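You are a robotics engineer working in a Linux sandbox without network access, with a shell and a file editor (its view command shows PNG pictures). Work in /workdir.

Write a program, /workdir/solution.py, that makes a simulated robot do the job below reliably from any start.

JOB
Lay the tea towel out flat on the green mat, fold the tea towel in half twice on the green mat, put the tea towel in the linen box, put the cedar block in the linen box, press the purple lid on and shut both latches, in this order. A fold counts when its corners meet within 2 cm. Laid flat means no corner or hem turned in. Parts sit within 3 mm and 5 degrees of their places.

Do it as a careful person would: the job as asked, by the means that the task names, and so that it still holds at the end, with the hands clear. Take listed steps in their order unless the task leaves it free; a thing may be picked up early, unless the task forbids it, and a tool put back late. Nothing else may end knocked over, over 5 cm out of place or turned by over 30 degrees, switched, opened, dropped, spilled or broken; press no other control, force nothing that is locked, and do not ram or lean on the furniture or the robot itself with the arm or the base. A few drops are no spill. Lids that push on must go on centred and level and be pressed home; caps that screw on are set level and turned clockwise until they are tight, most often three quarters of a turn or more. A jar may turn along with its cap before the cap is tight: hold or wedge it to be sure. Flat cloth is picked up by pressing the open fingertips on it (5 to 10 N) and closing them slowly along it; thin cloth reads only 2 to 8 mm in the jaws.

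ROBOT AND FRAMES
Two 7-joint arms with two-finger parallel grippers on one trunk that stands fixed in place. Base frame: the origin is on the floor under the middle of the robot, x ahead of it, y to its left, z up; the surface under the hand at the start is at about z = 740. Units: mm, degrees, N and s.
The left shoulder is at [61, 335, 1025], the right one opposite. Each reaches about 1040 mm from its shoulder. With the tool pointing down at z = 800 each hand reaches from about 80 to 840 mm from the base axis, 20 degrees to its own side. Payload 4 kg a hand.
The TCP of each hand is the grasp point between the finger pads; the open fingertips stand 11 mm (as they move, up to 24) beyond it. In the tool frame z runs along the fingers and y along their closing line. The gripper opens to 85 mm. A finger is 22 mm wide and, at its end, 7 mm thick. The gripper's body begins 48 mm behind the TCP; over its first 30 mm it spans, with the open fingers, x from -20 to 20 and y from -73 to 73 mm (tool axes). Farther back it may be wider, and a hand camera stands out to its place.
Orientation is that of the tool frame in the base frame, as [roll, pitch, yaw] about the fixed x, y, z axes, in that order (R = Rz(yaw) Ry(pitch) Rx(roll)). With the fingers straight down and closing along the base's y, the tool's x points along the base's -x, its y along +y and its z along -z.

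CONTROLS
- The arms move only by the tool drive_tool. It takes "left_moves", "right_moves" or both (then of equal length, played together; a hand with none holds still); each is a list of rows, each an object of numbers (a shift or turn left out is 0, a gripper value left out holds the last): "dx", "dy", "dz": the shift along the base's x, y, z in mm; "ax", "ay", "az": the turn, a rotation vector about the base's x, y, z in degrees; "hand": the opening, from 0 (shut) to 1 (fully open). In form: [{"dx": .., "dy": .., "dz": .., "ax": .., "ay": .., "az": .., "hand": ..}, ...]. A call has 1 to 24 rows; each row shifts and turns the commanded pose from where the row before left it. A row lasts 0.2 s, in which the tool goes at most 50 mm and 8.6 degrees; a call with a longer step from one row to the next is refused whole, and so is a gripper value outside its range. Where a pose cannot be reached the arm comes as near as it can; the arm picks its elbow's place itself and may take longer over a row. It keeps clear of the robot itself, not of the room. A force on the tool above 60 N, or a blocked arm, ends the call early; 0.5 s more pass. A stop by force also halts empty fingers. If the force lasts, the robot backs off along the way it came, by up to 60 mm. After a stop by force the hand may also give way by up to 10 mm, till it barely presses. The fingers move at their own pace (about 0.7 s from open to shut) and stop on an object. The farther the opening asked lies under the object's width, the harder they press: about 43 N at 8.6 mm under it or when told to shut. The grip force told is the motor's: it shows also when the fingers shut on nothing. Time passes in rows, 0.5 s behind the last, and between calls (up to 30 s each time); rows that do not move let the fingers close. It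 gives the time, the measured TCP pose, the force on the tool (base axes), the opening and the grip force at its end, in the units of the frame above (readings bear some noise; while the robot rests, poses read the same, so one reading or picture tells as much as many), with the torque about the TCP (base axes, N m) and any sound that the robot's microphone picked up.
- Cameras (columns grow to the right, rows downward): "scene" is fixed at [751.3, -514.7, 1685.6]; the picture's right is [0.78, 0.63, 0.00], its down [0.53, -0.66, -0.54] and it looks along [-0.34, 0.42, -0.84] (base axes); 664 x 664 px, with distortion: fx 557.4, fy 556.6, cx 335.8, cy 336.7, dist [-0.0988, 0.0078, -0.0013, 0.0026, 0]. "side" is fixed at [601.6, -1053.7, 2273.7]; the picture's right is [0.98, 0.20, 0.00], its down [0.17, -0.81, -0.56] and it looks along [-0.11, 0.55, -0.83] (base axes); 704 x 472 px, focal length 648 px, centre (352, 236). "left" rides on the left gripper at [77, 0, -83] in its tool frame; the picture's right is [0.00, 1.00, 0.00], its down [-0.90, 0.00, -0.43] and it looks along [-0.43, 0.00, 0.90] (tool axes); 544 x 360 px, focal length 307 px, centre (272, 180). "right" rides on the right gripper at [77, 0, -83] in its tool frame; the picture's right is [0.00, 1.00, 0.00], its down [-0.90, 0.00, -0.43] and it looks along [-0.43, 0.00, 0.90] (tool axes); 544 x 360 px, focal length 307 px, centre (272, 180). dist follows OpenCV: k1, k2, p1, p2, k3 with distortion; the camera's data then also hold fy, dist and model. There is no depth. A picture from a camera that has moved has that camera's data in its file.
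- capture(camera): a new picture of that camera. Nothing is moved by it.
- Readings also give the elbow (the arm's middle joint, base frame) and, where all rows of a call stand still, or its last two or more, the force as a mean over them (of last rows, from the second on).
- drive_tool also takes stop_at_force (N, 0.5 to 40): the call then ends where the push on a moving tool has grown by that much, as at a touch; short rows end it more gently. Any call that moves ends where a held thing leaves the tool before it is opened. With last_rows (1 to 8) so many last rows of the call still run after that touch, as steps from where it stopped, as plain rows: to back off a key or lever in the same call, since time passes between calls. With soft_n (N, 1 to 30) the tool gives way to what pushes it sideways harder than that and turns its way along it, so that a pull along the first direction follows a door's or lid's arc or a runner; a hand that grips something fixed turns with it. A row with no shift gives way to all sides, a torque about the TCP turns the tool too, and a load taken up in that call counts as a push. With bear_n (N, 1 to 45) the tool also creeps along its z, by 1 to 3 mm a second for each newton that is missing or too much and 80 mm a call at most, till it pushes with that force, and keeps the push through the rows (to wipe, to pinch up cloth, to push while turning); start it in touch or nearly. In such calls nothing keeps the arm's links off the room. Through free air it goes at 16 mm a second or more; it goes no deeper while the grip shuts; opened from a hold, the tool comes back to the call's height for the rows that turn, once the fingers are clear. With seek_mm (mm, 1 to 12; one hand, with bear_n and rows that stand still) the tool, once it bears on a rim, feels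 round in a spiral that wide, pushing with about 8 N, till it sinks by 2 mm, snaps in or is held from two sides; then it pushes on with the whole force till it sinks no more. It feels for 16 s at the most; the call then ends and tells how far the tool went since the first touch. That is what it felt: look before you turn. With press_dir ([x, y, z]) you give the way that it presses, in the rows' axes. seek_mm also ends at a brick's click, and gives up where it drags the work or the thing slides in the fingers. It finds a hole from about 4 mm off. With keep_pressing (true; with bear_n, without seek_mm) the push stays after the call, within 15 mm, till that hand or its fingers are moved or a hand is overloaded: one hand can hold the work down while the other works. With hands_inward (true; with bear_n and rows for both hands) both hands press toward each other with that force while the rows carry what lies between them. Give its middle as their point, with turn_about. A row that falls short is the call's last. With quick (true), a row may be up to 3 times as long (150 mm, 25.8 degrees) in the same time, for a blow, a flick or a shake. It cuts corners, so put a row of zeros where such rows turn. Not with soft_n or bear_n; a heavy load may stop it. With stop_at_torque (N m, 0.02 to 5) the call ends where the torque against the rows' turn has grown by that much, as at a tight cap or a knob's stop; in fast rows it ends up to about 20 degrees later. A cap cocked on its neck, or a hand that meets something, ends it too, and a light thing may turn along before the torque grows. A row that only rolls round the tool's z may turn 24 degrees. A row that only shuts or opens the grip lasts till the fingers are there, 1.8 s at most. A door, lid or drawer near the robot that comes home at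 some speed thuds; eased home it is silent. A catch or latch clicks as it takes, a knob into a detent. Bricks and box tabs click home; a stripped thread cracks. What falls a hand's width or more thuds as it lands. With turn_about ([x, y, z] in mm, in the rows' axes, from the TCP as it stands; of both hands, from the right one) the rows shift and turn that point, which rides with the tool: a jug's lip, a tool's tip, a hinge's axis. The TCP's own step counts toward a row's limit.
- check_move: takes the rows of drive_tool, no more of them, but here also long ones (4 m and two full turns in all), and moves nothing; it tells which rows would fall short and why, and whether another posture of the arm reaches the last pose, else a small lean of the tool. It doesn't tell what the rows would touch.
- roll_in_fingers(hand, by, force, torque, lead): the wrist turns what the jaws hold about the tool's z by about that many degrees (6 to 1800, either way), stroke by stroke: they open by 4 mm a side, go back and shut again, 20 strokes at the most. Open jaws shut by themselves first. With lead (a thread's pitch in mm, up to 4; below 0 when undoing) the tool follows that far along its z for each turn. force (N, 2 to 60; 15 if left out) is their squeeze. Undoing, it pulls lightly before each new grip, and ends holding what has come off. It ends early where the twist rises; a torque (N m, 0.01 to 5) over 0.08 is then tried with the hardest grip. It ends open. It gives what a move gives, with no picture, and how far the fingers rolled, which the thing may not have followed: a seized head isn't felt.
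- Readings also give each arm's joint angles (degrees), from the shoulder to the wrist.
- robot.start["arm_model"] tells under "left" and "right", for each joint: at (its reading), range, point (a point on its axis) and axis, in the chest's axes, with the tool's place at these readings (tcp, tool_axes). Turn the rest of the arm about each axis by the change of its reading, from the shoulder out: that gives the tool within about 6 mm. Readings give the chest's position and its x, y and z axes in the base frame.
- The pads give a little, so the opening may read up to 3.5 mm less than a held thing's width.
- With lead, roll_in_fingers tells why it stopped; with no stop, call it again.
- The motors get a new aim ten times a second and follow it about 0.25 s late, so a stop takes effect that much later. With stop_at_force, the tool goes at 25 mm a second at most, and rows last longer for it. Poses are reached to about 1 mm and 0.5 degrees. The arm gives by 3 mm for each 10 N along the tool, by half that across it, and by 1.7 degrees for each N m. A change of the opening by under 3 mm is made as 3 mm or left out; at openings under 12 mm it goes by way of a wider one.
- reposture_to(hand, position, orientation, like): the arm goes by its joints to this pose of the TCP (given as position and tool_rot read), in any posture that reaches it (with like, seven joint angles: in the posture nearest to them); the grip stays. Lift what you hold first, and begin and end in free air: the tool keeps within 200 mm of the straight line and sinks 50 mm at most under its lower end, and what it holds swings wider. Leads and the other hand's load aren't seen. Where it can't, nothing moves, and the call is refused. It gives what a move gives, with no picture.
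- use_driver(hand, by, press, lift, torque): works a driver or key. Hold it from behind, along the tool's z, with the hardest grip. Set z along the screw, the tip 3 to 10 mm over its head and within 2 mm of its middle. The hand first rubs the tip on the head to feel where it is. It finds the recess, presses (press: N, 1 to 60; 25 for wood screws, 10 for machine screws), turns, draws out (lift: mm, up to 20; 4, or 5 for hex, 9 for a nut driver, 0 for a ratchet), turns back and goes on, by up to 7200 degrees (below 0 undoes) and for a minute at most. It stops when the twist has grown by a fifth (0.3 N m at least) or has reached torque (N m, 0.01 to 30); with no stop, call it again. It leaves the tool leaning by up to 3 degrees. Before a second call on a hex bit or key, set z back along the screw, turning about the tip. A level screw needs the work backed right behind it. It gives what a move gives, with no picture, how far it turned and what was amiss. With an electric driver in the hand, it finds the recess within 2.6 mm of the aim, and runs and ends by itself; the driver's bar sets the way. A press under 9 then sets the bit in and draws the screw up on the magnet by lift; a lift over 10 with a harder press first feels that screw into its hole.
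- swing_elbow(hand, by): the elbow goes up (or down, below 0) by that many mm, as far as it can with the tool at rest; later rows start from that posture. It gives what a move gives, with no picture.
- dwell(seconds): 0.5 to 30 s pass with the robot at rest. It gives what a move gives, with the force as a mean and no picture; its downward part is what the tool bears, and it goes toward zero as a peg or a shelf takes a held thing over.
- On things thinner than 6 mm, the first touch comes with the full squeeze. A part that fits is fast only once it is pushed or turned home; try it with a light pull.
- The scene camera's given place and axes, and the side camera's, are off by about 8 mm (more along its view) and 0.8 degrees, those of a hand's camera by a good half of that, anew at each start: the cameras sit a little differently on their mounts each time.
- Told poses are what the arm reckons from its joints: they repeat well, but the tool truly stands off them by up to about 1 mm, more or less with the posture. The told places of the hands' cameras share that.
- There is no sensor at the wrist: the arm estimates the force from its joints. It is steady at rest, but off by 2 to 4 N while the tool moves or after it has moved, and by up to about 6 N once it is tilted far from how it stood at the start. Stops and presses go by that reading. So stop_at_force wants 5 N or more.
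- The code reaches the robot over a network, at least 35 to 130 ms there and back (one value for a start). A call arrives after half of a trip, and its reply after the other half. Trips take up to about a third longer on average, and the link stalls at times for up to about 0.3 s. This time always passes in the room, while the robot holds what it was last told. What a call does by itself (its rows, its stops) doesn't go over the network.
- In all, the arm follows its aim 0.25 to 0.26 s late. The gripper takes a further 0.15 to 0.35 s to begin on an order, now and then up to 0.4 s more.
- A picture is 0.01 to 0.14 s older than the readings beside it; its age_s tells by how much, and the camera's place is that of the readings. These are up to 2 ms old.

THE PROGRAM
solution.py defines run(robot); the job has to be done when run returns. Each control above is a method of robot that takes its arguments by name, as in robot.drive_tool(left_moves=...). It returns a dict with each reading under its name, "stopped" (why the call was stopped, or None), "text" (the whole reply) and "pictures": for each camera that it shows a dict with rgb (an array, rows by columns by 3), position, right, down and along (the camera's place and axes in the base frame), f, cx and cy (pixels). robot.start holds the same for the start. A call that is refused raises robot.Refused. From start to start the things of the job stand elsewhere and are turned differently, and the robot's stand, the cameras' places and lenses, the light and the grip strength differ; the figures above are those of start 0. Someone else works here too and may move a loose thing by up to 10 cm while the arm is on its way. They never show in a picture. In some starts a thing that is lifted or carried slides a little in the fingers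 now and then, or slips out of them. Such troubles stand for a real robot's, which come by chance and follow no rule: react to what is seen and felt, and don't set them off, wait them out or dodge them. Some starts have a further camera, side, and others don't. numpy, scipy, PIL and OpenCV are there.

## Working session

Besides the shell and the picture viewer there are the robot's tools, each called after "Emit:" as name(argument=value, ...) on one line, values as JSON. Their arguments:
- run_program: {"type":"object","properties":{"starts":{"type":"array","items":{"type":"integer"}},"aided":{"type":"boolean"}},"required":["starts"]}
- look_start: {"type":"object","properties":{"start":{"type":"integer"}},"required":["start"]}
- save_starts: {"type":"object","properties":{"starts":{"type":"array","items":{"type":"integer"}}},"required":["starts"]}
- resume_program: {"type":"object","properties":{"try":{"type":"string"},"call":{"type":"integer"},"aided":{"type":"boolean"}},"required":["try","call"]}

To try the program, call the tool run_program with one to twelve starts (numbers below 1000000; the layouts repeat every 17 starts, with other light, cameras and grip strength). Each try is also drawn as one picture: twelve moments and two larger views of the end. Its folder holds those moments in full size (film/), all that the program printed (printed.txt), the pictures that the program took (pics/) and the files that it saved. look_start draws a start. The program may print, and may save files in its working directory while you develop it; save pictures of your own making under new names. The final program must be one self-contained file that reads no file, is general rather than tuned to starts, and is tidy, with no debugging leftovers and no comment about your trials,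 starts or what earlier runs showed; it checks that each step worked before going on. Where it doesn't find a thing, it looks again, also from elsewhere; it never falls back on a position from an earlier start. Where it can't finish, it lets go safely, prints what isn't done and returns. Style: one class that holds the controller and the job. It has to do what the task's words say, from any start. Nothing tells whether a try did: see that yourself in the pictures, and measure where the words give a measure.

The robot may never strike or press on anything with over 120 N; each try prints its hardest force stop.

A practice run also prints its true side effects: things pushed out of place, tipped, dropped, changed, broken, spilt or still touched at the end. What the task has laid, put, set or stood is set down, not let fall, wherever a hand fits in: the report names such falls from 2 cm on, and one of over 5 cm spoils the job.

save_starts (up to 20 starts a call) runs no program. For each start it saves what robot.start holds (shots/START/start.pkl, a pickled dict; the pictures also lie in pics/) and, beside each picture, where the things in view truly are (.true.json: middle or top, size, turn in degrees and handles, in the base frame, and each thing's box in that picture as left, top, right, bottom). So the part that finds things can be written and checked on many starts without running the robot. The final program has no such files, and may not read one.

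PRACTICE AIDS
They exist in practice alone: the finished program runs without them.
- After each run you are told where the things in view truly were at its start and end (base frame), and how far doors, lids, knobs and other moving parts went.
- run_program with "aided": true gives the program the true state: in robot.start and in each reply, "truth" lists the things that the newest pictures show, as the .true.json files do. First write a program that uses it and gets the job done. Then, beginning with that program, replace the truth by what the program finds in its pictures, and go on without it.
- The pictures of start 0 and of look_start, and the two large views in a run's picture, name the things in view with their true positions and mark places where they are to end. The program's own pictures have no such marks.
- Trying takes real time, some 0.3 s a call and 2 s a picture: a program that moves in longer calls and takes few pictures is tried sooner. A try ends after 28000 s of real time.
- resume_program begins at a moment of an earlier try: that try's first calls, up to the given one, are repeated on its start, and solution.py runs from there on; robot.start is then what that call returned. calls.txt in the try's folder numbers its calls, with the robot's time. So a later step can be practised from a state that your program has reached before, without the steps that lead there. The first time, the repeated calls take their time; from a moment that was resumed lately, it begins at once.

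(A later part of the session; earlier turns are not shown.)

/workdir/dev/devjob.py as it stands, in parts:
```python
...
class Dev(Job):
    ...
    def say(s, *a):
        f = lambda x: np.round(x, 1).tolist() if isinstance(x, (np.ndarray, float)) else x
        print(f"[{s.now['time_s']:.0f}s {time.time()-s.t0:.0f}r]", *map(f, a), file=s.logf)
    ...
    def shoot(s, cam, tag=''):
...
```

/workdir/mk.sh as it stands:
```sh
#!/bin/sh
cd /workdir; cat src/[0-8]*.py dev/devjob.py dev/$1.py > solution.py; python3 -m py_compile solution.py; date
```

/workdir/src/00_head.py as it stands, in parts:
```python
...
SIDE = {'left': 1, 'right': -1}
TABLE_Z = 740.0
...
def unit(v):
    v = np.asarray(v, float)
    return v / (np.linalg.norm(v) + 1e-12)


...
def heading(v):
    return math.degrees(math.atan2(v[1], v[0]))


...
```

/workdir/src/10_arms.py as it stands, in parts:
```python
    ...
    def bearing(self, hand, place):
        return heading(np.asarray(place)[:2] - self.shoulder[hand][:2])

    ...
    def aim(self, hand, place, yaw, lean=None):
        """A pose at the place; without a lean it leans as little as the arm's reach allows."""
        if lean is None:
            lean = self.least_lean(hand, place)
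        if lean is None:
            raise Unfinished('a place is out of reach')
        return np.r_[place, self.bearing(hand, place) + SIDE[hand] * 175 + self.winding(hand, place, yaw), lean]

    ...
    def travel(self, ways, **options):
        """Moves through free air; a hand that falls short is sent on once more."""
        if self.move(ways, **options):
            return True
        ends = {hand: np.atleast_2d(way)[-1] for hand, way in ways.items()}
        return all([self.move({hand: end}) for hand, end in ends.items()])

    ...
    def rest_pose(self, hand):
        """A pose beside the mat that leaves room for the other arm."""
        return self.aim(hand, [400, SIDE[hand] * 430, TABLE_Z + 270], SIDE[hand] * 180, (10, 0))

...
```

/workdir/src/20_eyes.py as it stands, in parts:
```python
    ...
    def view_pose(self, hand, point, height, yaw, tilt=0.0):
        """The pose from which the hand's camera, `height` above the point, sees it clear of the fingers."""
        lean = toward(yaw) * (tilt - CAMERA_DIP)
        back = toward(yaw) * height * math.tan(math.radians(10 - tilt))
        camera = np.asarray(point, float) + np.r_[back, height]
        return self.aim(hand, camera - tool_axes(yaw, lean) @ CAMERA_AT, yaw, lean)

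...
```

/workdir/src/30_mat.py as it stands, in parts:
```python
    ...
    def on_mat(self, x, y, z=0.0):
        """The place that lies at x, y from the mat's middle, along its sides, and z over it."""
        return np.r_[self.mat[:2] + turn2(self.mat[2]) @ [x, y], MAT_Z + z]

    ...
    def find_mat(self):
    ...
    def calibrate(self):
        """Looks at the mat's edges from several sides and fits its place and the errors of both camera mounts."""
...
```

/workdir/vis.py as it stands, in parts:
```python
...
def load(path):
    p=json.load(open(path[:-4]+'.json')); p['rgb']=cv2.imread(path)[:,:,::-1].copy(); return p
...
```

Emit:
resume_program(try="027_start2", call=141, aided=true)

```text
start 2: the program ran to its end; ended at 364 s after 16 calls; force stops 0; side effects: none; picture: runs/030_start2/film.png
truly, at the start (base frame, mm): tea towel middle [727.0, -22.0, 760.0], its own corners [[772.0, 93.0, 742.0], [671.0, -14.0, 742.0], [683.0, -144.0, 741.0], [844.0, 28.0, 741.0]], 24% lying open; green mat top [440.0, 30.0, 743.0], turned -90.0 degrees; linen box top [475.0, -318.0, 744.0], turned -180.0 degrees; cedar block middle [697.0, 237.0, 749.0], turned -26.0 degrees; linen box lid middle [440.0, 388.0, 749.0], turned -180.0 degrees; linen box middle [475.0, -318.0, 775.0], turned -180.0 degrees; linen box right latch middle [312.0, -318.0, 784.0], turned to 118.0 degrees (shut 0.0, open 120.0); linen box left latch middle [639.0, -318.0, 784.0], turned to 118.0 degrees (shut 0.0, open 120.0); tennis ball middle [699.0, -259.0, 778.0], turned 104.0 degrees
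truly, at the end (base frame, mm): tea towel middle [479.0, -340.0, 751.0], its own corners [[408.0, -279.0, 744.0], [389.0, -278.0, 745.0], [383.0, -260.0, 744.0], [395.0, -259.0, 745.0]], 26% lying open; green mat top [440.0, 30.0, 743.0], turned -90.0 degrees; linen box top [475.0, -333.0, 744.0], turned 174.0 degrees; cedar block middle [697.0, 237.0, 749.0], turned -26.0 degrees; linen box lid middle [440.0, 388.0, 749.0], turned -180.0 degrees; linen box right latch middle [312.0, -315.0, 784.0], turned to 118.4 degrees (shut 0.0, open 120.0); linen box middle [475.0, -333.0, 775.0], turned 174.0 degrees; linen box left latch middle [637.0, -351.0, 784.0], turned to 118.4 degrees (shut 0.0, open 120.0); tennis ball middle [699.0, -259.0, 778.0], turned 104.0 degrees; ball dish middle [699.0, -259.0, 755.0], turned -76.0 degrees; pawn middle [445.0, 777.0, 760.0], turned -83.0 degrees; die middle [502.0, 777.0, 751.0], turned -85.0 degrees
truly, parts that move: linen box right latch turns from 0 (shut) to 120 (open) degrees: 118 at the start, 118 to 118.4 on the way, 118.4 at the end; linen box left latch turns from 0 (shut) to 120 (open) degrees: 118 at the start, 118 to 118.4 on the way, 118.4 at the end
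```

```bash
cd /workdir; cut -c1-220 runs/030*/log.txt; python3 dev/sh.py 030 all 420 3
```

```text
[338s 8r] cap 1 left run [[423,94,748],[430,104,744],[435,106,744],[449,101,744]] 0.3 772.0
[338s 9r] cap 2 right run [[423,94,748],[430,104,744],[435,106,744],[449,101,744]] 0.3 772.0
[342s 26r] shut L [556,103,776,90,0,0] z=776.1 F=[-1.0,0.5,1.3] w=2.0 g=34 R [556,-79,775,-270,0,0] z=775.4 F=[-1.5,-0.7,-0.1] w=2.8 g=34 
[344s 40r] up L [490,104,938,90,0,0] z=937.6 F=[-0.5,-0.2,0.8] w=2.0 g=34 R [490,-78,938,-270,0,0] z=937.8 F=[-0.8,-0.7,-0.2] w=2.8 g=34 
[344s 42r] cap 3 scene up [[483,78,789],[481,97,787],[500,106,786],[499,94,788]] 0.1 931.0
[347s 64r] SHORT left [398.1, -183.3, 943.1, 174.0, 0.0, -0.0] err [14.4, 103.0, 22.9, -6.0, -0.1, -0.3] [40, 36, -16, 72, 9, 72, -44]
[347s 64r] SHORT right [579.1, -202.3, 943.1, -186.0, 0.0, -0.0] err [9.5, 89.3, 24.9, -0.4, 0.1, -0.3] [24, 39, 3, 64, -2, 76, -27]
[347s 64r] over L [412,-80,966,168,0,0] z=966.0 F=[-0.7,0.5,0.6] w=2.0 g=34 R [589,-113,968,-186,0,0] z=968.0 F=[-0.9,-0.3,-1.0] w=2.8 g=34 
[347s 66r] cap 4 scene over [[435,-105,819],[416,-101,817],[411,-78,814],[425,-83,815]] 0.1 960.0
[352s 105r] in L [376,-365,778,174,5,-13] z=777.6 F=[0.6,0.9,1.3] w=2.0 g=34 R [562,-389,781,-186,0,0] z=781.4 F=[-0.5,0.8,4.9] w=2.8 g=34 
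[352s 107r] cap 5 scene in [[406,-279,744],[387,-279,745],[381,-260,744],[394,-258,745]] 0.2 779.0
[364s 138r] cap 6 right run [[408,-279,744],[389,-278,745],[383,-260,744],[395,-259,745]] 0.3 776.0
```

View /workdir/v/a.png

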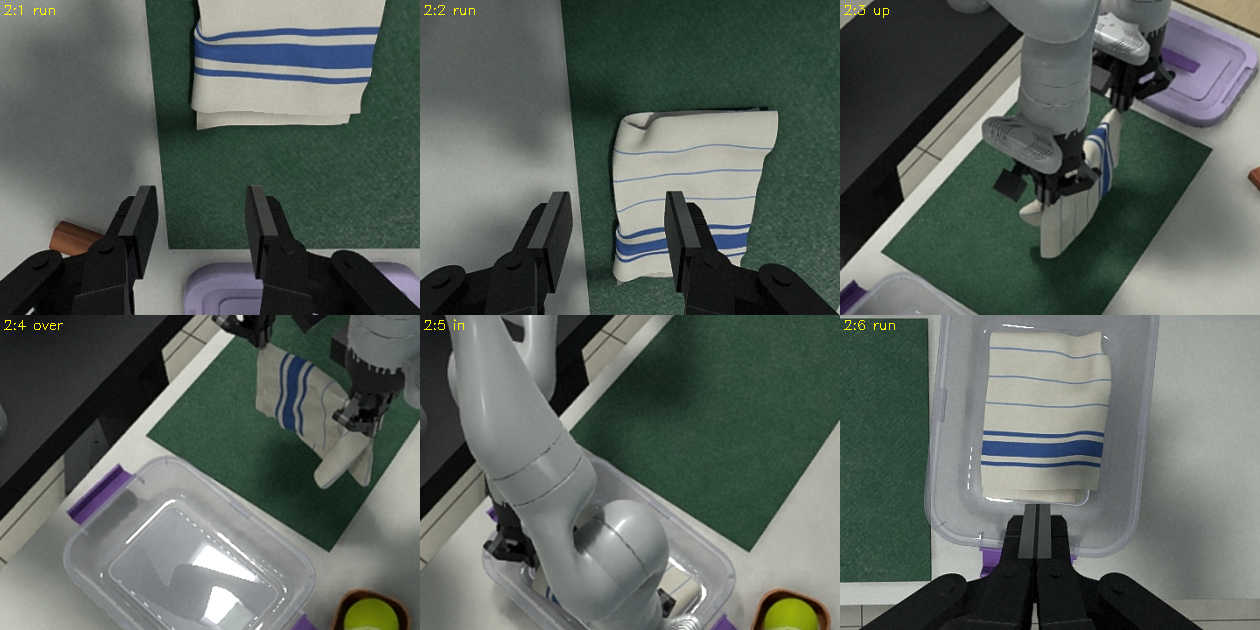

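```bash
cd /workdir
ls runs | tr '\n' ' '; grep -l look_at_heap runs/*/log.txt | tr '\n' ' '; cat vis.py | head -60
```

```text
002_start0 003_start0 003_start12 003_start2 003_start7 004_start12 004_start14 004_start2 004_start8 005_start0 005_start12 005_start2 005_start5 005_start7 005_start9 006_start2 007_start2 008_start2 009_start2 010_start2 011_start2 012_start2 013_start2 014_start2 015_start2 016_start2 017_start2 018_start2 019_start2 020_start2 021_start2 022_start2 023_start2 024_start2 025_start2 026_start2 027_start2 028_start2 029_start2 030_start2 runs/005_start0/log.txt runs/005_start12/log.txt runs/005_start2/log.txt runs/005_start5/log.txt runs/005_start7/log.txt runs/005_start9/log.txt import numpy as np, cv2, json, pickle
def project(p, P):
    P=np.atleast_2d(np.asarray(P,float))-np.asarray(p['position'])
    z=P@np.asarray(p['along']); x=P@np.asarray(p['right'])/z; y=P@np.asarray(p['down'])/z
    if p.get('dist') is not None:
        k1,k2,p1,p2,k3=p['dist']; r2=x*x+y*y; f=1+k1*r2+k2*r2*r2+k3*r2**3
        x,y=x*f+2*p1*x*y+p2*(r2+2*x*x), y*f+p1*(r2+2*y*y)+2*p2*x*y
    return np.stack([p['cx']+p['f']*x, p['cy']+p.get('fy',p['f'])*y],1)
def ortho(p, x0,x1,y0,y1,z,s=1.0):
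    # rows: x decreasing downward (robot at bottom), cols: y decreasing rightward
    xs=np.arange(x1,x0,-1/s); ys=np.arange(y1,y0,-1/s)
    X,Y=np.meshgrid(xs,ys,indexing='ij')
    uv=project(p,np.stack([X.ravel(),Y.ravel(),np.full(X.size,z)],1)).astype(np.float32)-0.5
    return cv2.remap(p['rgb'],uv[:,0].reshape(X.shape),uv[:,1].reshape(X.shape),cv2.INTER_CUBIC)
def load(path):
    p=json.load(open(path[:-4]+'.json')); p['rgb']=cv2.imread(path)[:,:,::-1].copy(); return p
def sheet(ims,n):
    h=max(i.shape[0] for i in ims); w=max(i.shape[1] for i in ims)
    ims=[np.pad(i,((0,h-i.shape[0]),(0,w-i.shape[1]),(0,0))) for i in ims]
    while len(ims)%n: ims.append(ims[0]*0)
    return np.vstack([np.hstack(ims[k:k+n]) for k in range(0,len(ims),n)])
def save(name,im): cv2.imwrite(name,np.ascontiguousarray(im[:,:,::-1]))
```

```bash
cd /workdir && python3 - <<'EOF'
import json
t=json.load(open('shots/2/pics/000_scene.true.json')) if __import__('os').path.exists('shots/2/pics/000_scene.true.json') else None
import glob
f=glob.glob('shots/2/**/*scene*.true.json',recursive=True); print(f)
for x in json.load(open(f[0])):
    print(x if isinstance(x,str) else {k:v for k,v in x.items() if k!='box'})
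EOF
cat > dev/e31.py <<'EOF'
def run(robot):
    s = Dev(robot)
    try:
        s.find_mat(); s.calibrate(); T = s.truth
        m = np.array(T['tea towel']['middle'][:2])
        for hand in SIDE:
            other = 'right' if hand == 'left' else 'left'
            s.travel({hand: s.view_pose(hand, np.r_[m, TABLE_Z], 420, s.bearing(hand, m) * 0.5 + 180), other: s.rest_pose(other)}, opening=0); s.shoot(hand, 'look_at_heap')
        c = np.array(T['tea towel']['own_corners'])[:, :2]
        P = {h: s.aim(h, np.r_[c[k] + unit(m - c[k]) * 25, 880], heading(c[k] - m) + 180) for h, k in (('left', 0), ('right', 2))}
        s.travel(P, opening=44); s.shoot('left', 'tip'); s.shoot('right', 'tip')
        s.travel({'left': s.view_pose('left', s.on_mat(0, 358), 330, 180), 'right': s.view_pose('right', s.on_mat(35, -348), 420, -180)}, opening=0)
        s.shoot('left', 'lid'); s.shoot('right', 'box')
        s.travel({'left': s.view_pose('left', s.on_mat(0, 358), 280, 90), 'right': s.view_pose('right', s.on_mat(35, -348), 330, -90)}, opening=0)
        s.shoot('left', 'lid'); s.shoot('right', 'box')
        s.travel({'left': s.view_pose('left', s.on_mat(0, 358), 130, 100, 50), 'right': s.view_pose('right', s.on_mat(35, -348), 200, -100, 45)}, opening=0)
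        s.shoot('left', 'lid'); s.shoot('right', 'box')
        b = np.array(T['cedar block']['middle'])
        s.travel({'left': s.view_pose('left', b, 220, 180), 'right': s.view_pose('right', s.on_mat(35, -348), 330, -270)}, opening=0)
        s.shoot('left', 'block'); s.shoot('right', 'box')
    except Exception:
        import traceback; s.say(traceback.format_exc())
EOF
./mk.sh e31
```

```text
['shots/2/pics/000_scene.true.json']
time_s
things
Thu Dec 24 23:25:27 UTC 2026
```

Emit:
run_program(starts=[17,18,20,21,22,23,25,27,28,30], aided=true)

```text
start 17: the program ran to its end; ended at 13 s after 12 calls; force stops 0; side effects: none; picture: runs/031_start17/film.png
truly, at the start (base frame, mm): tea towel middle [700.0, -63.0, 762.0], its own corners [[757.0, 39.0, 742.0], [650.0, -60.0, 741.0], [682.0, -189.0, 742.0], [801.0, -45.0, 741.0]], 24% lying open; green mat top [390.0, -20.0, 743.0], turned -90.0 degrees; linen box top [425.0, -368.0, 744.0], turned -180.0 degrees; cedar block middle [664.0, 218.0, 749.0], turned -156.0 degrees; linen box lid middle [390.0, 338.0, 749.0], turned -180.0 degrees; linen box middle [425.0, -368.0, 775.0], turned -180.0 degrees; linen box left latch middle [589.0, -368.0, 784.0], turned to 118.0 degrees (shut 0.0, open 120.0); tennis ball middle [656.0, -239.0, 778.0], turned 125.0 degrees; ball dish middle [656.0, -239.0, 755.0], turned -55.0 degrees; linen box right latch middle [262.0, -368.0, 784.0], turned to 118.0 degrees (shut 0.0, open 120.0)
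truly, at the end (base frame, mm): tea towel middle [700.0, -63.0, 762.0], its own corners [[757.0, 39.0, 742.0], [650.0, -60.0, 741.0], [682.0, -189.0, 742.0], [801.0, -45.0, 741.0]], 24% lying open; green mat top [390.0, -20.0, 743.0], turned -90.0 degrees; linen box top [425.0, -368.0, 744.0], turned -180.0 degrees; cedar block middle [664.0, 218.0, 749.0], turned -156.0 degrees; linen box lid middle [390.0, 338.0, 749.0], turned -180.0 degrees; linen box middle [425.0, -368.0, 775.0], turned -180.0 degrees; linen box right latch middle [262.0, -368.0, 784.0], turned to 118.0 degrees (shut 0.0, open 120.0); linen box left latch middle [589.0, -368.0, 784.0], turned to 118.0 degrees (shut 0.0, open 120.0); tennis ball middle [656.0, -239.0, 778.0], turned 125.0 degrees; ball dish middle [656.0, -239.0, 755.0], turned -55.0 degrees
truly, parts that move: linen box left latch turns from 0 (shut) to 120 (open) degrees: 118 at the start, 118 to 118 on the way, 118 at the end; linen box right latch turns from 0 (shut) to 120 (open) degrees: 118 at the start, 118 to 118 on the way, 118 at the end

start 18: the program ran to its end; ended at 12 s after 12 calls; force stops 0; side effects: none; picture: runs/031_start18/film.png
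truly, at the start (base frame, mm): tea towel middle [680.0, -32.0, 763.0], its own corners [[689.0, 80.0, 742.0], [627.0, -49.0, 741.0], [682.0, -139.0, 741.0], [767.0, 14.0, 742.0]], 20% lying open; green mat top [440.0, 30.0, 743.0], turned -90.0 degrees; linen box top [475.0, -318.0, 744.0], turned 180.0 degrees; cedar block middle [641.0, 254.0, 749.0], turned -107.0 degrees; linen box lid middle [440.0, 388.0, 749.0], turned 180.0 degrees; linen box right latch middle [312.0, -318.0, 784.0], turned to 118.0 degrees (shut 0.0, open 120.0); linen box middle [475.0, -318.0, 775.0], turned 180.0 degrees; linen box left latch middle [638.0, -318.0, 784.0], turned to 118.0 degrees (shut 0.0, open 120.0); tennis ball middle [700.0, -206.0, 778.0], turned 95.0 degrees
truly, at the end (base frame, mm): tea towel middle [680.0, -32.0, 763.0], its own corners [[689.0, 80.0, 742.0], [627.0, -49.0, 741.0], [682.0, -139.0, 741.0], [767.0, 14.0, 742.0]], 20% lying open; green mat top [440.0, 30.0, 743.0], turned -90.0 degrees; linen box top [475.0, -318.0, 744.0], turned 180.0 degrees; cedar block middle [641.0, 254.0, 749.0], turned -107.0 degrees; linen box lid middle [440.0, 388.0, 749.0], turned 180.0 degrees; linen box middle [475.0, -318.0, 775.0], turned 180.0 degrees; linen box right latch middle [312.0, -318.0, 784.0], turned to 118.0 degrees (shut 0.0, open 120.0); linen box left latch middle [638.0, -318.0, 784.0], turned to 118.0 degrees (shut 0.0, open 120.0); tennis ball middle [700.0, -206.0, 778.0], turned 95.0 degrees; ball dish middle [700.0, -206.0, 755.0], turned -85.0 degrees
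truly, parts that move: linen box right latch turns from 0 (shut) to 120 (open) degrees: 118 at the start, 118 to 118 on the way, 118 at the end; linen box left latch turns from 0 (shut) to 120 (open) degrees: 118 at the start, 118 to 118 on the way, 118 at the end

start 20: the program ran to its end; ended at 13 s after 12 calls; force stops 0; side effects: none; picture: runs/031_start20/film.png
truly, at the start (base frame, mm): tea towel middle [712.0, -70.0, 765.0], its own corners [[715.0, 52.0, 742.0], [656.0, -86.0, 742.0], [730.0, -184.0, 741.0], [749.0, 6.0, 741.0]], 21% lying open; green mat top [390.0, -20.0, 743.0], turned -90.0 degrees; linen box top [425.0, -368.0, 744.0], turned -180.0 degrees; cedar block middle [678.0, 266.0, 749.0], turned -152.0 degrees; linen box lid middle [390.0, 338.0, 749.0], turned -180.0 degrees; linen box middle [425.0, -368.0, 775.0], turned -180.0 degrees; linen box right latch middle [262.0, -368.0, 784.0], turned to 118.0 degrees (shut 0.0, open 120.0); linen box left latch middle [589.0, -368.0, 784.0], turned to 118.0 degrees (shut 0.0, open 120.0); tennis ball middle [688.0, -258.0, 778.0], turned 61.0 degrees; ball dish middle [688.0, -258.0, 755.0], turned -119.0 degrees
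truly, at the end (base frame, mm): tea towel middle [712.0, -70.0, 765.0], its own corners [[715.0, 52.0, 742.0], [656.0, -86.0, 742.0], [730.0, -184.0, 741.0], [749.0, 6.0, 741.0]], 21% lying open; green mat top [390.0, -20.0, 743.0], turned -90.0 degrees; linen box top [425.0, -368.0, 744.0], turned -180.0 degrees; cedar block middle [678.0, 266.0, 749.0], turned -152.0 degrees; linen box lid middle [390.0, 338.0, 749.0], turned -180.0 degrees; linen box middle [425.0, -368.0, 775.0], turned -180.0 degrees; linen box right latch middle [262.0, -368.0, 784.0], turned to 118.0 degrees (shut 0.0, open 120.0); linen box left latch middle [589.0, -368.0, 784.0], turned to 118.0 degrees (shut 0.0, open 120.0); tennis ball middle [688.0, -258.0, 778.0], turned 61.0 degrees; ball dish middle [688.0, -258.0, 755.0], turned -119.0 degrees
truly, parts that move: linen box right latch turns from 0 (shut) to 120 (open) degrees: 118 at the start, 118 to 118 on the way, 118 at the end; linen box left latch turns from 0 (shut) to 120 (open) degrees: 118 at the start, 118 to 118 on the way, 118 at the end

start 21: the program ran to its end; ended at 10 s after 12 calls; force stops 0; side effects: none; picture: runs/031_start21/film.png
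truly, at the start (base frame, mm): tea towel middle [728.0, 49.0, 762.0], its own corners [[764.0, 155.0, 741.0], [674.0, 38.0, 742.0], [698.0, -61.0, 741.0], [778.0, 97.0, 742.0]], 18% lying open; green mat top [390.0, 30.0, 743.0], turned -90.0 degrees; linen box top [425.0, -318.0, 744.0], turned -180.0 degrees; cedar block middle [720.0, 334.0, 749.0], turned -77.0 degrees; linen box lid middle [390.0, 388.0, 749.0], turned -180.0 degrees; linen box middle [425.0, -318.0, 775.0], turned -180.0 degrees; linen box left latch middle [589.0, -318.0, 784.0], turned to 118.0 degrees (shut 0.0, open 120.0); linen box right latch middle [262.0, -318.0, 784.0], turned to 118.0 degrees (shut 0.0, open 120.0); tennis ball middle [703.0, -185.0, 778.0], turned 106.0 degrees; ball dish middle [703.0, -185.0, 755.0], turned -74.0 degrees
truly, at the end (base frame, mm): tea towel middle [728.0, 49.0, 762.0], its own corners [[764.0, 155.0, 741.0], [674.0, 38.0, 742.0], [698.0, -61.0, 741.0], [778.0, 97.0, 742.0]], 18% lying open; green mat top [390.0, 30.0, 743.0], turned -90.0 degrees; linen box top [425.0, -318.0, 744.0], turned -180.0 degrees; cedar block middle [720.0, 334.0, 749.0], turned -77.0 degrees; linen box lid middle [390.0, 388.0, 749.0], turned -180.0 degrees; linen box middle [425.0, -318.0, 775.0], turned -180.0 degrees; linen box right latch middle [262.0, -318.0, 784.0], turned to 118.0 degrees (shut 0.0, open 120.0); linen box left latch middle [589.0, -318.0, 784.0], turned to 118.0 degrees (shut 0.0, open 120.0); tennis ball middle [703.0, -185.0, 778.0], turned 106.0 degrees; ball dish middle [703.0, -185.0, 755.0], turned -74.0 degrees
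truly, parts that move: linen box left latch turns from 0 (shut) to 120 (open) degrees: 118 at the start, 118 to 118 on the way, 118 at the end; linen box right latch turns from 0 (shut) to 120 (open) degrees: 118 at the start, 118 to 118 on the way, 118 at the end

start 22: the program ran to its end; ended at 10 s after 12 calls; force stops 0; side effects: none; picture: runs/031_start22/film.png
truly, at the start (base frame, mm): tea towel middle [771.0, -15.0, 762.0], its own corners [[732.0, 114.0, 742.0], [717.0, -35.0, 741.0], [834.0, -85.0, 741.0], [838.0, 52.0, 741.0]], 23% lying open; green mat top [490.0, 30.0, 743.0], turned -90.0 degrees; linen box top [525.0, -318.0, 744.0], turned 180.0 degrees; cedar block middle [746.0, 441.0, 749.0], turned -73.0 degrees; linen box lid middle [490.0, 388.0, 749.0], turned 180.0 degrees; linen box middle [525.0, -318.0, 775.0], turned 180.0 degrees; linen box right latch middle [362.0, -318.0, 784.0], turned to 118.0 degrees (shut 0.0, open 120.0); linen box left latch middle [688.0, -318.0, 784.0], turned to 118.0 degrees (shut 0.0, open 120.0); tennis ball middle [750.0, -274.0, 778.0], turned 108.0 degrees; ball dish middle [750.0, -274.0, 755.0], turned -72.0 degrees
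truly, at the end (base frame, mm): tea towel middle [771.0, -15.0, 762.0], its own corners [[732.0, 114.0, 742.0], [717.0, -35.0, 741.0], [834.0, -85.0, 741.0], [838.0, 52.0, 741.0]], 23% lying open; green mat top [490.0, 30.0, 743.0], turned -90.0 degrees; linen box top [525.0, -318.0, 744.0], turned 180.0 degrees; cedar block middle [746.0, 441.0, 749.0], turned -73.0 degrees; linen box lid middle [490.0, 388.0, 749.0], turned 180.0 degrees; linen box middle [525.0, -318.0, 775.0], turned 180.0 degrees; linen box right latch middle [362.0, -318.0, 784.0], turned to 118.0 degrees (shut 0.0, open 120.0); linen box left latch middle [688.0, -318.0, 784.0], turned to 118.0 degrees (shut 0.0, open 120.0); tennis ball middle [750.0, -274.0, 778.0], turned 108.0 degrees; ball dish middle [750.0, -274.0, 755.0], turned -72.0 degrees
truly, parts that move: linen box right latch turns from 0 (shut) to 120 (open) degrees: 118 at the start, 118 to 118 on the way, 118 at the end; linen box left latch turns from 0 (shut) to 120 (open) degrees: 118 at the start, 118 to 118 on the way, 118 at the end

start 23: the program ran to its end; ended at 11 s after 12 calls; force stops 0; side effects: none; picture: runs/031_start23/film.png
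truly, at the start (base frame, mm): tea towel middle [680.0, -46.0, 761.0], its own corners [[730.0, 59.0, 742.0], [624.0, -48.0, 741.0], [655.0, -152.0, 741.0], [780.0, -15.0, 741.0]], 22% lying open; green mat top [390.0, -20.0, 743.0], turned -90.0 degrees; linen box top [425.0, -368.0, 744.0], turned -180.0 degrees; cedar block middle [782.0, 122.0, 749.0], turned 177.0 degrees; linen box lid middle [390.0, 338.0, 749.0], turned -180.0 degrees; linen box middle [425.0, -368.0, 775.0], turned -180.0 degrees; linen box left latch middle [589.0, -368.0, 784.0], turned to 118.0 degrees (shut 0.0, open 120.0); tennis ball middle [650.0, -253.0, 778.0], turned 85.0 degrees; linen box right latch middle [262.0, -368.0, 784.0], turned to 118.0 degrees (shut 0.0, open 120.0); ball dish middle [650.0, -253.0, 755.0], turned -95.0 degrees
truly, at the end (base frame, mm): tea towel middle [680.0, -46.0, 761.0], its own corners [[730.0, 59.0, 742.0], [624.0, -48.0, 741.0], [655.0, -152.0, 741.0], [780.0, -15.0, 741.0]], 22% lying open; green mat top [390.0, -20.0, 743.0], turned -90.0 degrees; linen box top [425.0, -368.0, 744.0], turned -180.0 degrees; cedar block middle [782.0, 122.0, 749.0], turned 177.0 degrees; linen box lid middle [390.0, 338.0, 749.0], turned -180.0 degrees; linen box middle [425.0, -368.0, 775.0], turned -180.0 degrees; linen box right latch middle [262.0, -368.0, 784.0], turned to 118.0 degrees (shut 0.0, open 120.0); linen box left latch middle [589.0, -368.0, 784.0], turned to 118.0 degrees (shut 0.0, open 120.0); tennis ball middle [650.0, -253.0, 778.0], turned 85.0 degrees; ball dish middle [650.0, -253.0, 755.0], turned -95.0 degrees
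truly, parts that move: linen box left latch turns from 0 (shut) to 120 (open) degrees: 118 at the start, 118 to 118 on the way, 118 at the end; linen box right latch turns from 0 (shut) to 120 (open) degrees: 118 at the start, 118 to 118 on the way, 118 at the end

start 25: the program ran to its end; ended at 22 s after 13 calls; force stops 0; side effects: none; picture: runs/031_start25/film.png
truly, at the start (base frame, mm): tea towel middle [728.0, -6.0, 761.0], its own corners [[729.0, 116.0, 741.0], [679.0, -24.0, 741.0], [741.0, -135.0, 741.0], [809.0, 41.0, 741.0]], 24% lying open; green mat top [440.0, -20.0, 743.0], turned -90.0 degrees; linen box top [475.0, -368.0, 744.0], turned -180.0 degrees; cedar block middle [841.0, 236.0, 749.0], turned 114.0 degrees; linen box lid middle [440.0, 338.0, 749.0], turned -180.0 degrees; linen box middle [475.0, -368.0, 775.0], turned -180.0 degrees; linen box left latch middle [639.0, -368.0, 784.0], turned to 118.0 degrees (shut 0.0, open 120.0); tennis ball middle [744.0, -257.0, 778.0], turned 91.0 degrees; linen box right latch middle [312.0, -368.0, 784.0], turned to 118.0 degrees (shut 0.0, open 120.0); ball dish middle [744.0, -257.0, 755.0], turned -89.0 degrees; pawn middle [445.0, 727.0, 760.0], turned -83.0 degrees; die middle [502.0, 727.0, 751.0], turned -85.0 degrees; pawn middle [445.0, 783.0, 760.0], turned -97.0 degrees; counter tub middle [502.0, 783.0, 757.0], turned -92.0 degrees; dice shaker middle [565.0, 727.0, 760.0], turned -87.0 degrees
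truly, at the end (base frame, mm): tea towel middle [728.0, -6.0, 761.0], its own corners [[729.0, 116.0, 741.0], [679.0, -24.0, 741.0], [741.0, -135.0, 741.0], [809.0, 41.0, 741.0]], 24% lying open; green mat top [440.0, -20.0, 743.0], turned -90.0 degrees; linen box top [475.0, -368.0, 744.0], turned -180.0 degrees; cedar block middle [841.0, 236.0, 749.0], turned 114.0 degrees; linen box lid middle [440.0, 338.0, 749.0], turned -180.0 degrees; linen box middle [475.0, -368.0, 775.0], turned -180.0 degrees; linen box right latch middle [312.0, -368.0, 784.0], turned to 118.0 degrees (shut 0.0, open 120.0); linen box left latch middle [639.0, -368.0, 784.0], turned to 118.0 degrees (shut 0.0, open 120.0); tennis ball middle [744.0, -257.0, 778.0], turned 91.0 degrees; ball dish middle [744.0, -257.0, 755.0], turned -89.0 degrees
truly, parts that move: linen box left latch turns from 0 (shut) to 120 (open) degrees: 118 at the start, 118 to 118 on the way, 118 at the end; linen box right latch turns from 0 (shut) to 120 (open) degrees: 118 at the start, 118 to 118 on the way, 118 at the end

start 27: the program ran to its end; ended at 12 s after 12 calls; force stops 0; side effects: none; picture: runs/031_start27/film.png
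truly, at the start (base frame, mm): tea towel middle [670.0, -5.0, 764.0], its own corners [[673.0, 114.0, 741.0], [617.0, -29.0, 741.0], [665.0, -136.0, 741.0], [753.0, 62.0, 741.0]], 24% lying open; green mat top [390.0, -20.0, 743.0], turned -90.0 degrees; linen box top [425.0, -368.0, 744.0], turned -180.0 degrees; cedar block middle [642.0, 279.0, 749.0], turned 56.0 degrees; linen box lid middle [390.0, 338.0, 749.0], turned -180.0 degrees; linen box left latch middle [589.0, -368.0, 784.0], turned to 118.0 degrees (shut 0.0, open 120.0); linen box middle [425.0, -368.0, 775.0], turned -180.0 degrees; tennis ball middle [672.0, -289.0, 778.0], turned 64.0 degrees; ball dish middle [672.0, -289.0, 755.0], turned -116.0 degrees; linen box right latch middle [262.0, -368.0, 784.0], turned to 118.0 degrees (shut 0.0, open 120.0)
truly, at the end (base frame, mm): tea towel middle [670.0, -5.0, 764.0], its own corners [[673.0, 114.0, 741.0], [617.0, -29.0, 741.0], [665.0, -136.0, 741.0], [753.0, 62.0, 741.0]], 24% lying open; green mat top [390.0, -20.0, 743.0], turned -90.0 degrees; linen box top [425.0, -368.0, 744.0], turned -180.0 degrees; cedar block middle [642.0, 279.0, 749.0], turned 56.0 degrees; linen box lid middle [390.0, 338.0, 749.0], turned -180.0 degrees; linen box middle [425.0, -368.0, 775.0], turned -180.0 degrees; linen box right latch middle [262.0, -368.0, 784.0], turned to 118.0 degrees (shut 0.0, open 120.0); linen box left latch middle [589.0, -368.0, 784.0], turned to 118.0 degrees (shut 0.0, open 120.0); tennis ball middle [672.0, -289.0, 778.0], turned 64.0 degrees; ball dish middle [672.0, -289.0, 755.0], turned -116.0 degrees
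truly, parts that move: linen box left latch turns from 0 (shut) to 120 (open) degrees: 118 at the start, 118 to 118 on the way, 118 at the end; linen box right latch turns from 0 (shut) to 120 (open) degrees: 118 at the start, 118 to 118 on the way, 118 at the end

start 28: the program ran to its end; ended at 24 s after 13 calls; force stops 0; side effects: none; picture: runs/031_start28/film.png
truly, at the start (base frame, mm): tea towel middle [798.0, 42.0, 761.0], its own corners [[824.0, 157.0, 742.0], [753.0, 31.0, 741.0], [829.0, -72.0, 741.0], [903.0, 104.0, 741.0]], 22% lying open; green mat top [490.0, 30.0, 743.0], turned -90.0 degrees; linen box top [525.0, -318.0, 744.0], turned -180.0 degrees; cedar block middle [710.0, 304.0, 749.0], turned -112.0 degrees; linen box lid middle [490.0, 388.0, 749.0], turned -180.0 degrees; pawn middle [495.0, 777.0, 760.0], turned -83.0 degrees; pawn middle [495.0, 833.0, 760.0], turned -97.0 degrees; die middle [552.0, 777.0, 751.0], turned -85.0 degrees; counter tub middle [552.0, 833.0, 757.0], turned -92.0 degrees; linen box right latch middle [362.0, -318.0, 784.0], turned to 118.0 degrees (shut 0.0, open 120.0); dice shaker middle [615.0, 777.0, 760.0], turned -87.0 degrees; linen box middle [525.0, -318.0, 775.0], turned -180.0 degrees; counter tub middle [552.0, 889.0, 757.0], turned -93.0 degrees; card pack middle [612.0, 865.0, 761.0], turned -94.0 degrees; die middle [552.0, 945.0, 751.0], turned -84.0 degrees; sand timer middle [612.0, 945.0, 761.0], turned -86.0 degrees
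truly, at the end (base frame, mm): tea towel middle [798.0, 42.0, 761.0], its own corners [[824.0, 157.0, 742.0], [753.0, 31.0, 741.0], [829.0, -72.0, 741.0], [903.0, 104.0, 741.0]], 22% lying open; green mat top [490.0, 30.0, 743.0], turned -90.0 degrees; linen box top [525.0, -318.0, 744.0], turned -180.0 degrees; cedar block middle [710.0, 304.0, 749.0], turned -112.0 degrees; linen box lid middle [490.0, 388.0, 749.0], turned -180.0 degrees; linen box middle [525.0, -318.0, 775.0], turned -180.0 degrees; linen box right latch middle [362.0, -318.0, 784.0], turned to 118.0 degrees (shut 0.0, open 120.0); linen box left latch middle [689.0, -318.0, 784.0], turned to 118.0 degrees (shut 0.0, open 120.0); tennis ball middle [760.0, -161.0, 778.0], turned 82.0 degrees; ball dish middle [760.0, -161.0, 755.0], turned -98.0 degrees
truly, parts that move: linen box right latch turns from 0 (shut) to 120 (open) degrees: 118 at the start, 118 to 118 on the way, 118 at the end; linen box left latch turns from 0 (shut) to 120 (open) degrees: 118 at the start, 118 to 118 on the way, 118 at the end

start 30: the program ran to its end; ended at 24 s after 13 calls; force stops 0; side effects: none; picture: runs/031_start30/film.png
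truly, at the start (base frame, mm): tea towel middle [646.0, -45.0, 760.0], its own corners [[657.0, 72.0, 742.0], [591.0, -55.0, 741.0], [674.0, -171.0, 741.0], [701.0, 29.0, 741.0]], 25% lying open; green mat top [390.0, -20.0, 743.0], turned -90.0 degrees; linen box top [425.0, -368.0, 744.0], turned -180.0 degrees; cedar block middle [726.0, 128.0, 749.0], turned -56.0 degrees; linen box lid middle [390.0, 338.0, 749.0], turned -180.0 degrees; pawn middle [395.0, 727.0, 760.0], turned -83.0 degrees; die middle [452.0, 727.0, 751.0], turned -85.0 degrees; dice shaker middle [515.0, 727.0, 760.0], turned -87.0 degrees; counter tub middle [452.0, 783.0, 757.0], turned -92.0 degrees; pawn middle [395.0, 783.0, 760.0], turned -97.0 degrees; linen box middle [425.0, -368.0, 775.0], turned -180.0 degrees; card pack middle [512.0, 815.0, 761.0], turned -94.0 degrees; linen box left latch middle [589.0, -368.0, 784.0], turned to 118.0 degrees (shut 0.0, open 120.0); counter tub middle [452.0, 839.0, 757.0], turned -93.0 degrees; linen box right latch middle [262.0, -368.0, 784.0], turned to 118.0 degrees (shut 0.0, open 120.0); wooden insert middle [635.0, 795.0, 759.0], turned -91.0 degrees
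truly, at the end (base frame, mm): tea towel middle [646.0, -45.0, 760.0], its own corners [[657.0, 72.0, 742.0], [591.0, -55.0, 741.0], [674.0, -171.0, 741.0], [701.0, 29.0, 741.0]], 25% lying open; green mat top [390.0, -20.0, 743.0], turned -90.0 degrees; linen box top [425.0, -368.0, 744.0], turned -180.0 degrees; cedar block middle [726.0, 128.0, 749.0], turned -56.0 degrees; linen box lid middle [390.0, 338.0, 749.0], turned -180.0 degrees; linen box middle [425.0, -368.0, 775.0], turned -180.0 degrees; linen box right latch middle [262.0, -368.0, 784.0], turned to 118.0 degrees (shut 0.0, open 120.0); linen box left latch middle [589.0, -368.0, 784.0], turned to 118.0 degrees (shut 0.0, open 120.0); tennis ball middle [693.0, -222.0, 778.0], turned 79.0 degrees; ball dish middle [693.0, -222.0, 755.0], turned -101.0 degrees
truly, parts that move: linen box left latch turns from 0 (shut) to 120 (open) degrees: 118 at the start, 118 to 118 on the way, 118 at the end; linen box right latch turns from 0 (shut) to 120 (open) degrees: 118 at the start, 118 to 118 on the way, 118 at the end
```

```bash
cd /workdir; grep -h -v "cap " runs/031*/log.txt | cut -c1-200 | head -20; python3 dev/sh.py 031 look_at_heap 360 4
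```

```text
[13s 30r] Traceback (most recent call last):
  File "solution.py", line 673, in run
    m = np.array(T['tea towel']['middle'][:2])
                 ~~~~~~~~~~~~~~^^^^^^^^^^
KeyError: 'middle'

[12s 23r] Traceback (most recent call last):
  File "solution.py", line 673, in run
    m = np.array(T['tea towel']['middle'][:2])
                 ~~~~~~~~~~~~~~^^^^^^^^^^
KeyError: 'middle'

[13s 29r] Traceback (most recent call last):
  File "solution.py", line 673, in run
    m = np.array(T['tea towel']['middle'][:2])
                 ~~~~~~~~~~~~~~^^^^^^^^^^
KeyError: 'middle'

[10s 25r] Traceback (most recent call last):
  File "solution.py", line 673, in runTraceback (most recent call last):
  File "/workdir/dev/sh.py", line 25, in <module>
    save('v/a.png',sheet(ims,n))
                   ~~~~~^^^^^^^
  File "/workdir/vis.py", line 18, in sheet
    h=max(i.shape[0] for i in ims); w=max(i.shape[1] for i in ims)
ValueError: max() iterable argument is empty
```

```bash
cd /workdir && python3 - <<'EOF'
import pickle,glob
seen=set()
for f in sorted(glob.glob('runs/031_start17/c*.pkl')):
    for t in pickle.load(open(f,'rb'))['truth']:
        k=(t['name'],'top' in t)
        if k not in seen and any(w in t['name'] for w in ('towel','box','block','dish')):
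            seen.add(k); print({a:b for a,b in t.items() if a not in('box','boxes')})
EOF
```

```text
{'name': 'tea towel', 'centre': [700.0, -63.0, 762.0], 'corners': [[611.0, -100.0, 769.0], [682.0, -189.0, 742.0], [816.0, -41.0, 741.0], [710.0, 43.0, 741.0]], 'top_z': 811.0, 'own_corners': [[757.0, 39.0, 742.0], [650.0, -60.0, 741.0], [682.0, -189.0, 742.0], [801.0, -45.0, 741.0]], 'lies_open': 0.24}
{'name': 'linen box', 'top': [425.0, -368.0, 744.0], 'size': [232.0, 170.0], 'yaw': -180.0}
{'name': 'cedar block', 'centre': [664.0, 218.0, 749.0], 'size': [50.0, 30.0, 18.0], 'yaw': -156.0, 'tilt': 0, 'foot_top_z': [740.0, 758.0]}
{'name': 'linen box lid', 'centre': [390.0, 338.0, 749.0], 'size': [290.0, 220.0, 19.0], 'yaw': -180.0, 'tilt': 0, 'foot_top_z': [740.0, 759.0]}
{'name': 'linen box', 'centre': [425.0, -368.0, 775.0], 'size': [282.0, 212.0, 70.0], 'yaw': -180.0, 'tilt': 0, 'foot_top_z': [740.0, 810.0]}
{'name': 'linen box left latch', 'centre': [589.0, -368.0, 784.0], 'handles': [[594.0, -368.0, 779.0]], 'moves': 'turns', 'axis': [0.0, 1.0, 0.0], 'pivot': [573.0, -368.0, 790.0], 'now': 118.0, 'shut_open': [0.0, 120.0]}
{'name': 'linen box right latch', 'centre': [262.0, -368.0, 784.0], 'handles': [[256.0, -368.0, 779.0]], 'moves': 'turns', 'axis': [0.0, -1.0, 0.0], 'pivot': [277.0, -368.0, 790.0], 'now': 118.0, 'shut_open': [0.0, 120.0]}
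{'name': 'ball dish', 'centre': [656.0, -239.0, 755.0], 'size': [92.0, 92.0, 30.0], 'yaw': -55.0, 'tilt': 0, 'foot_top_z': [740.0, 770.0]}
```

```bash
cd /workdir && sed -i "s/\['middle'\]/['centre']/g" dev/e31.py && ./mk.sh e31
```

```text
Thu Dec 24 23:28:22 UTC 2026
```

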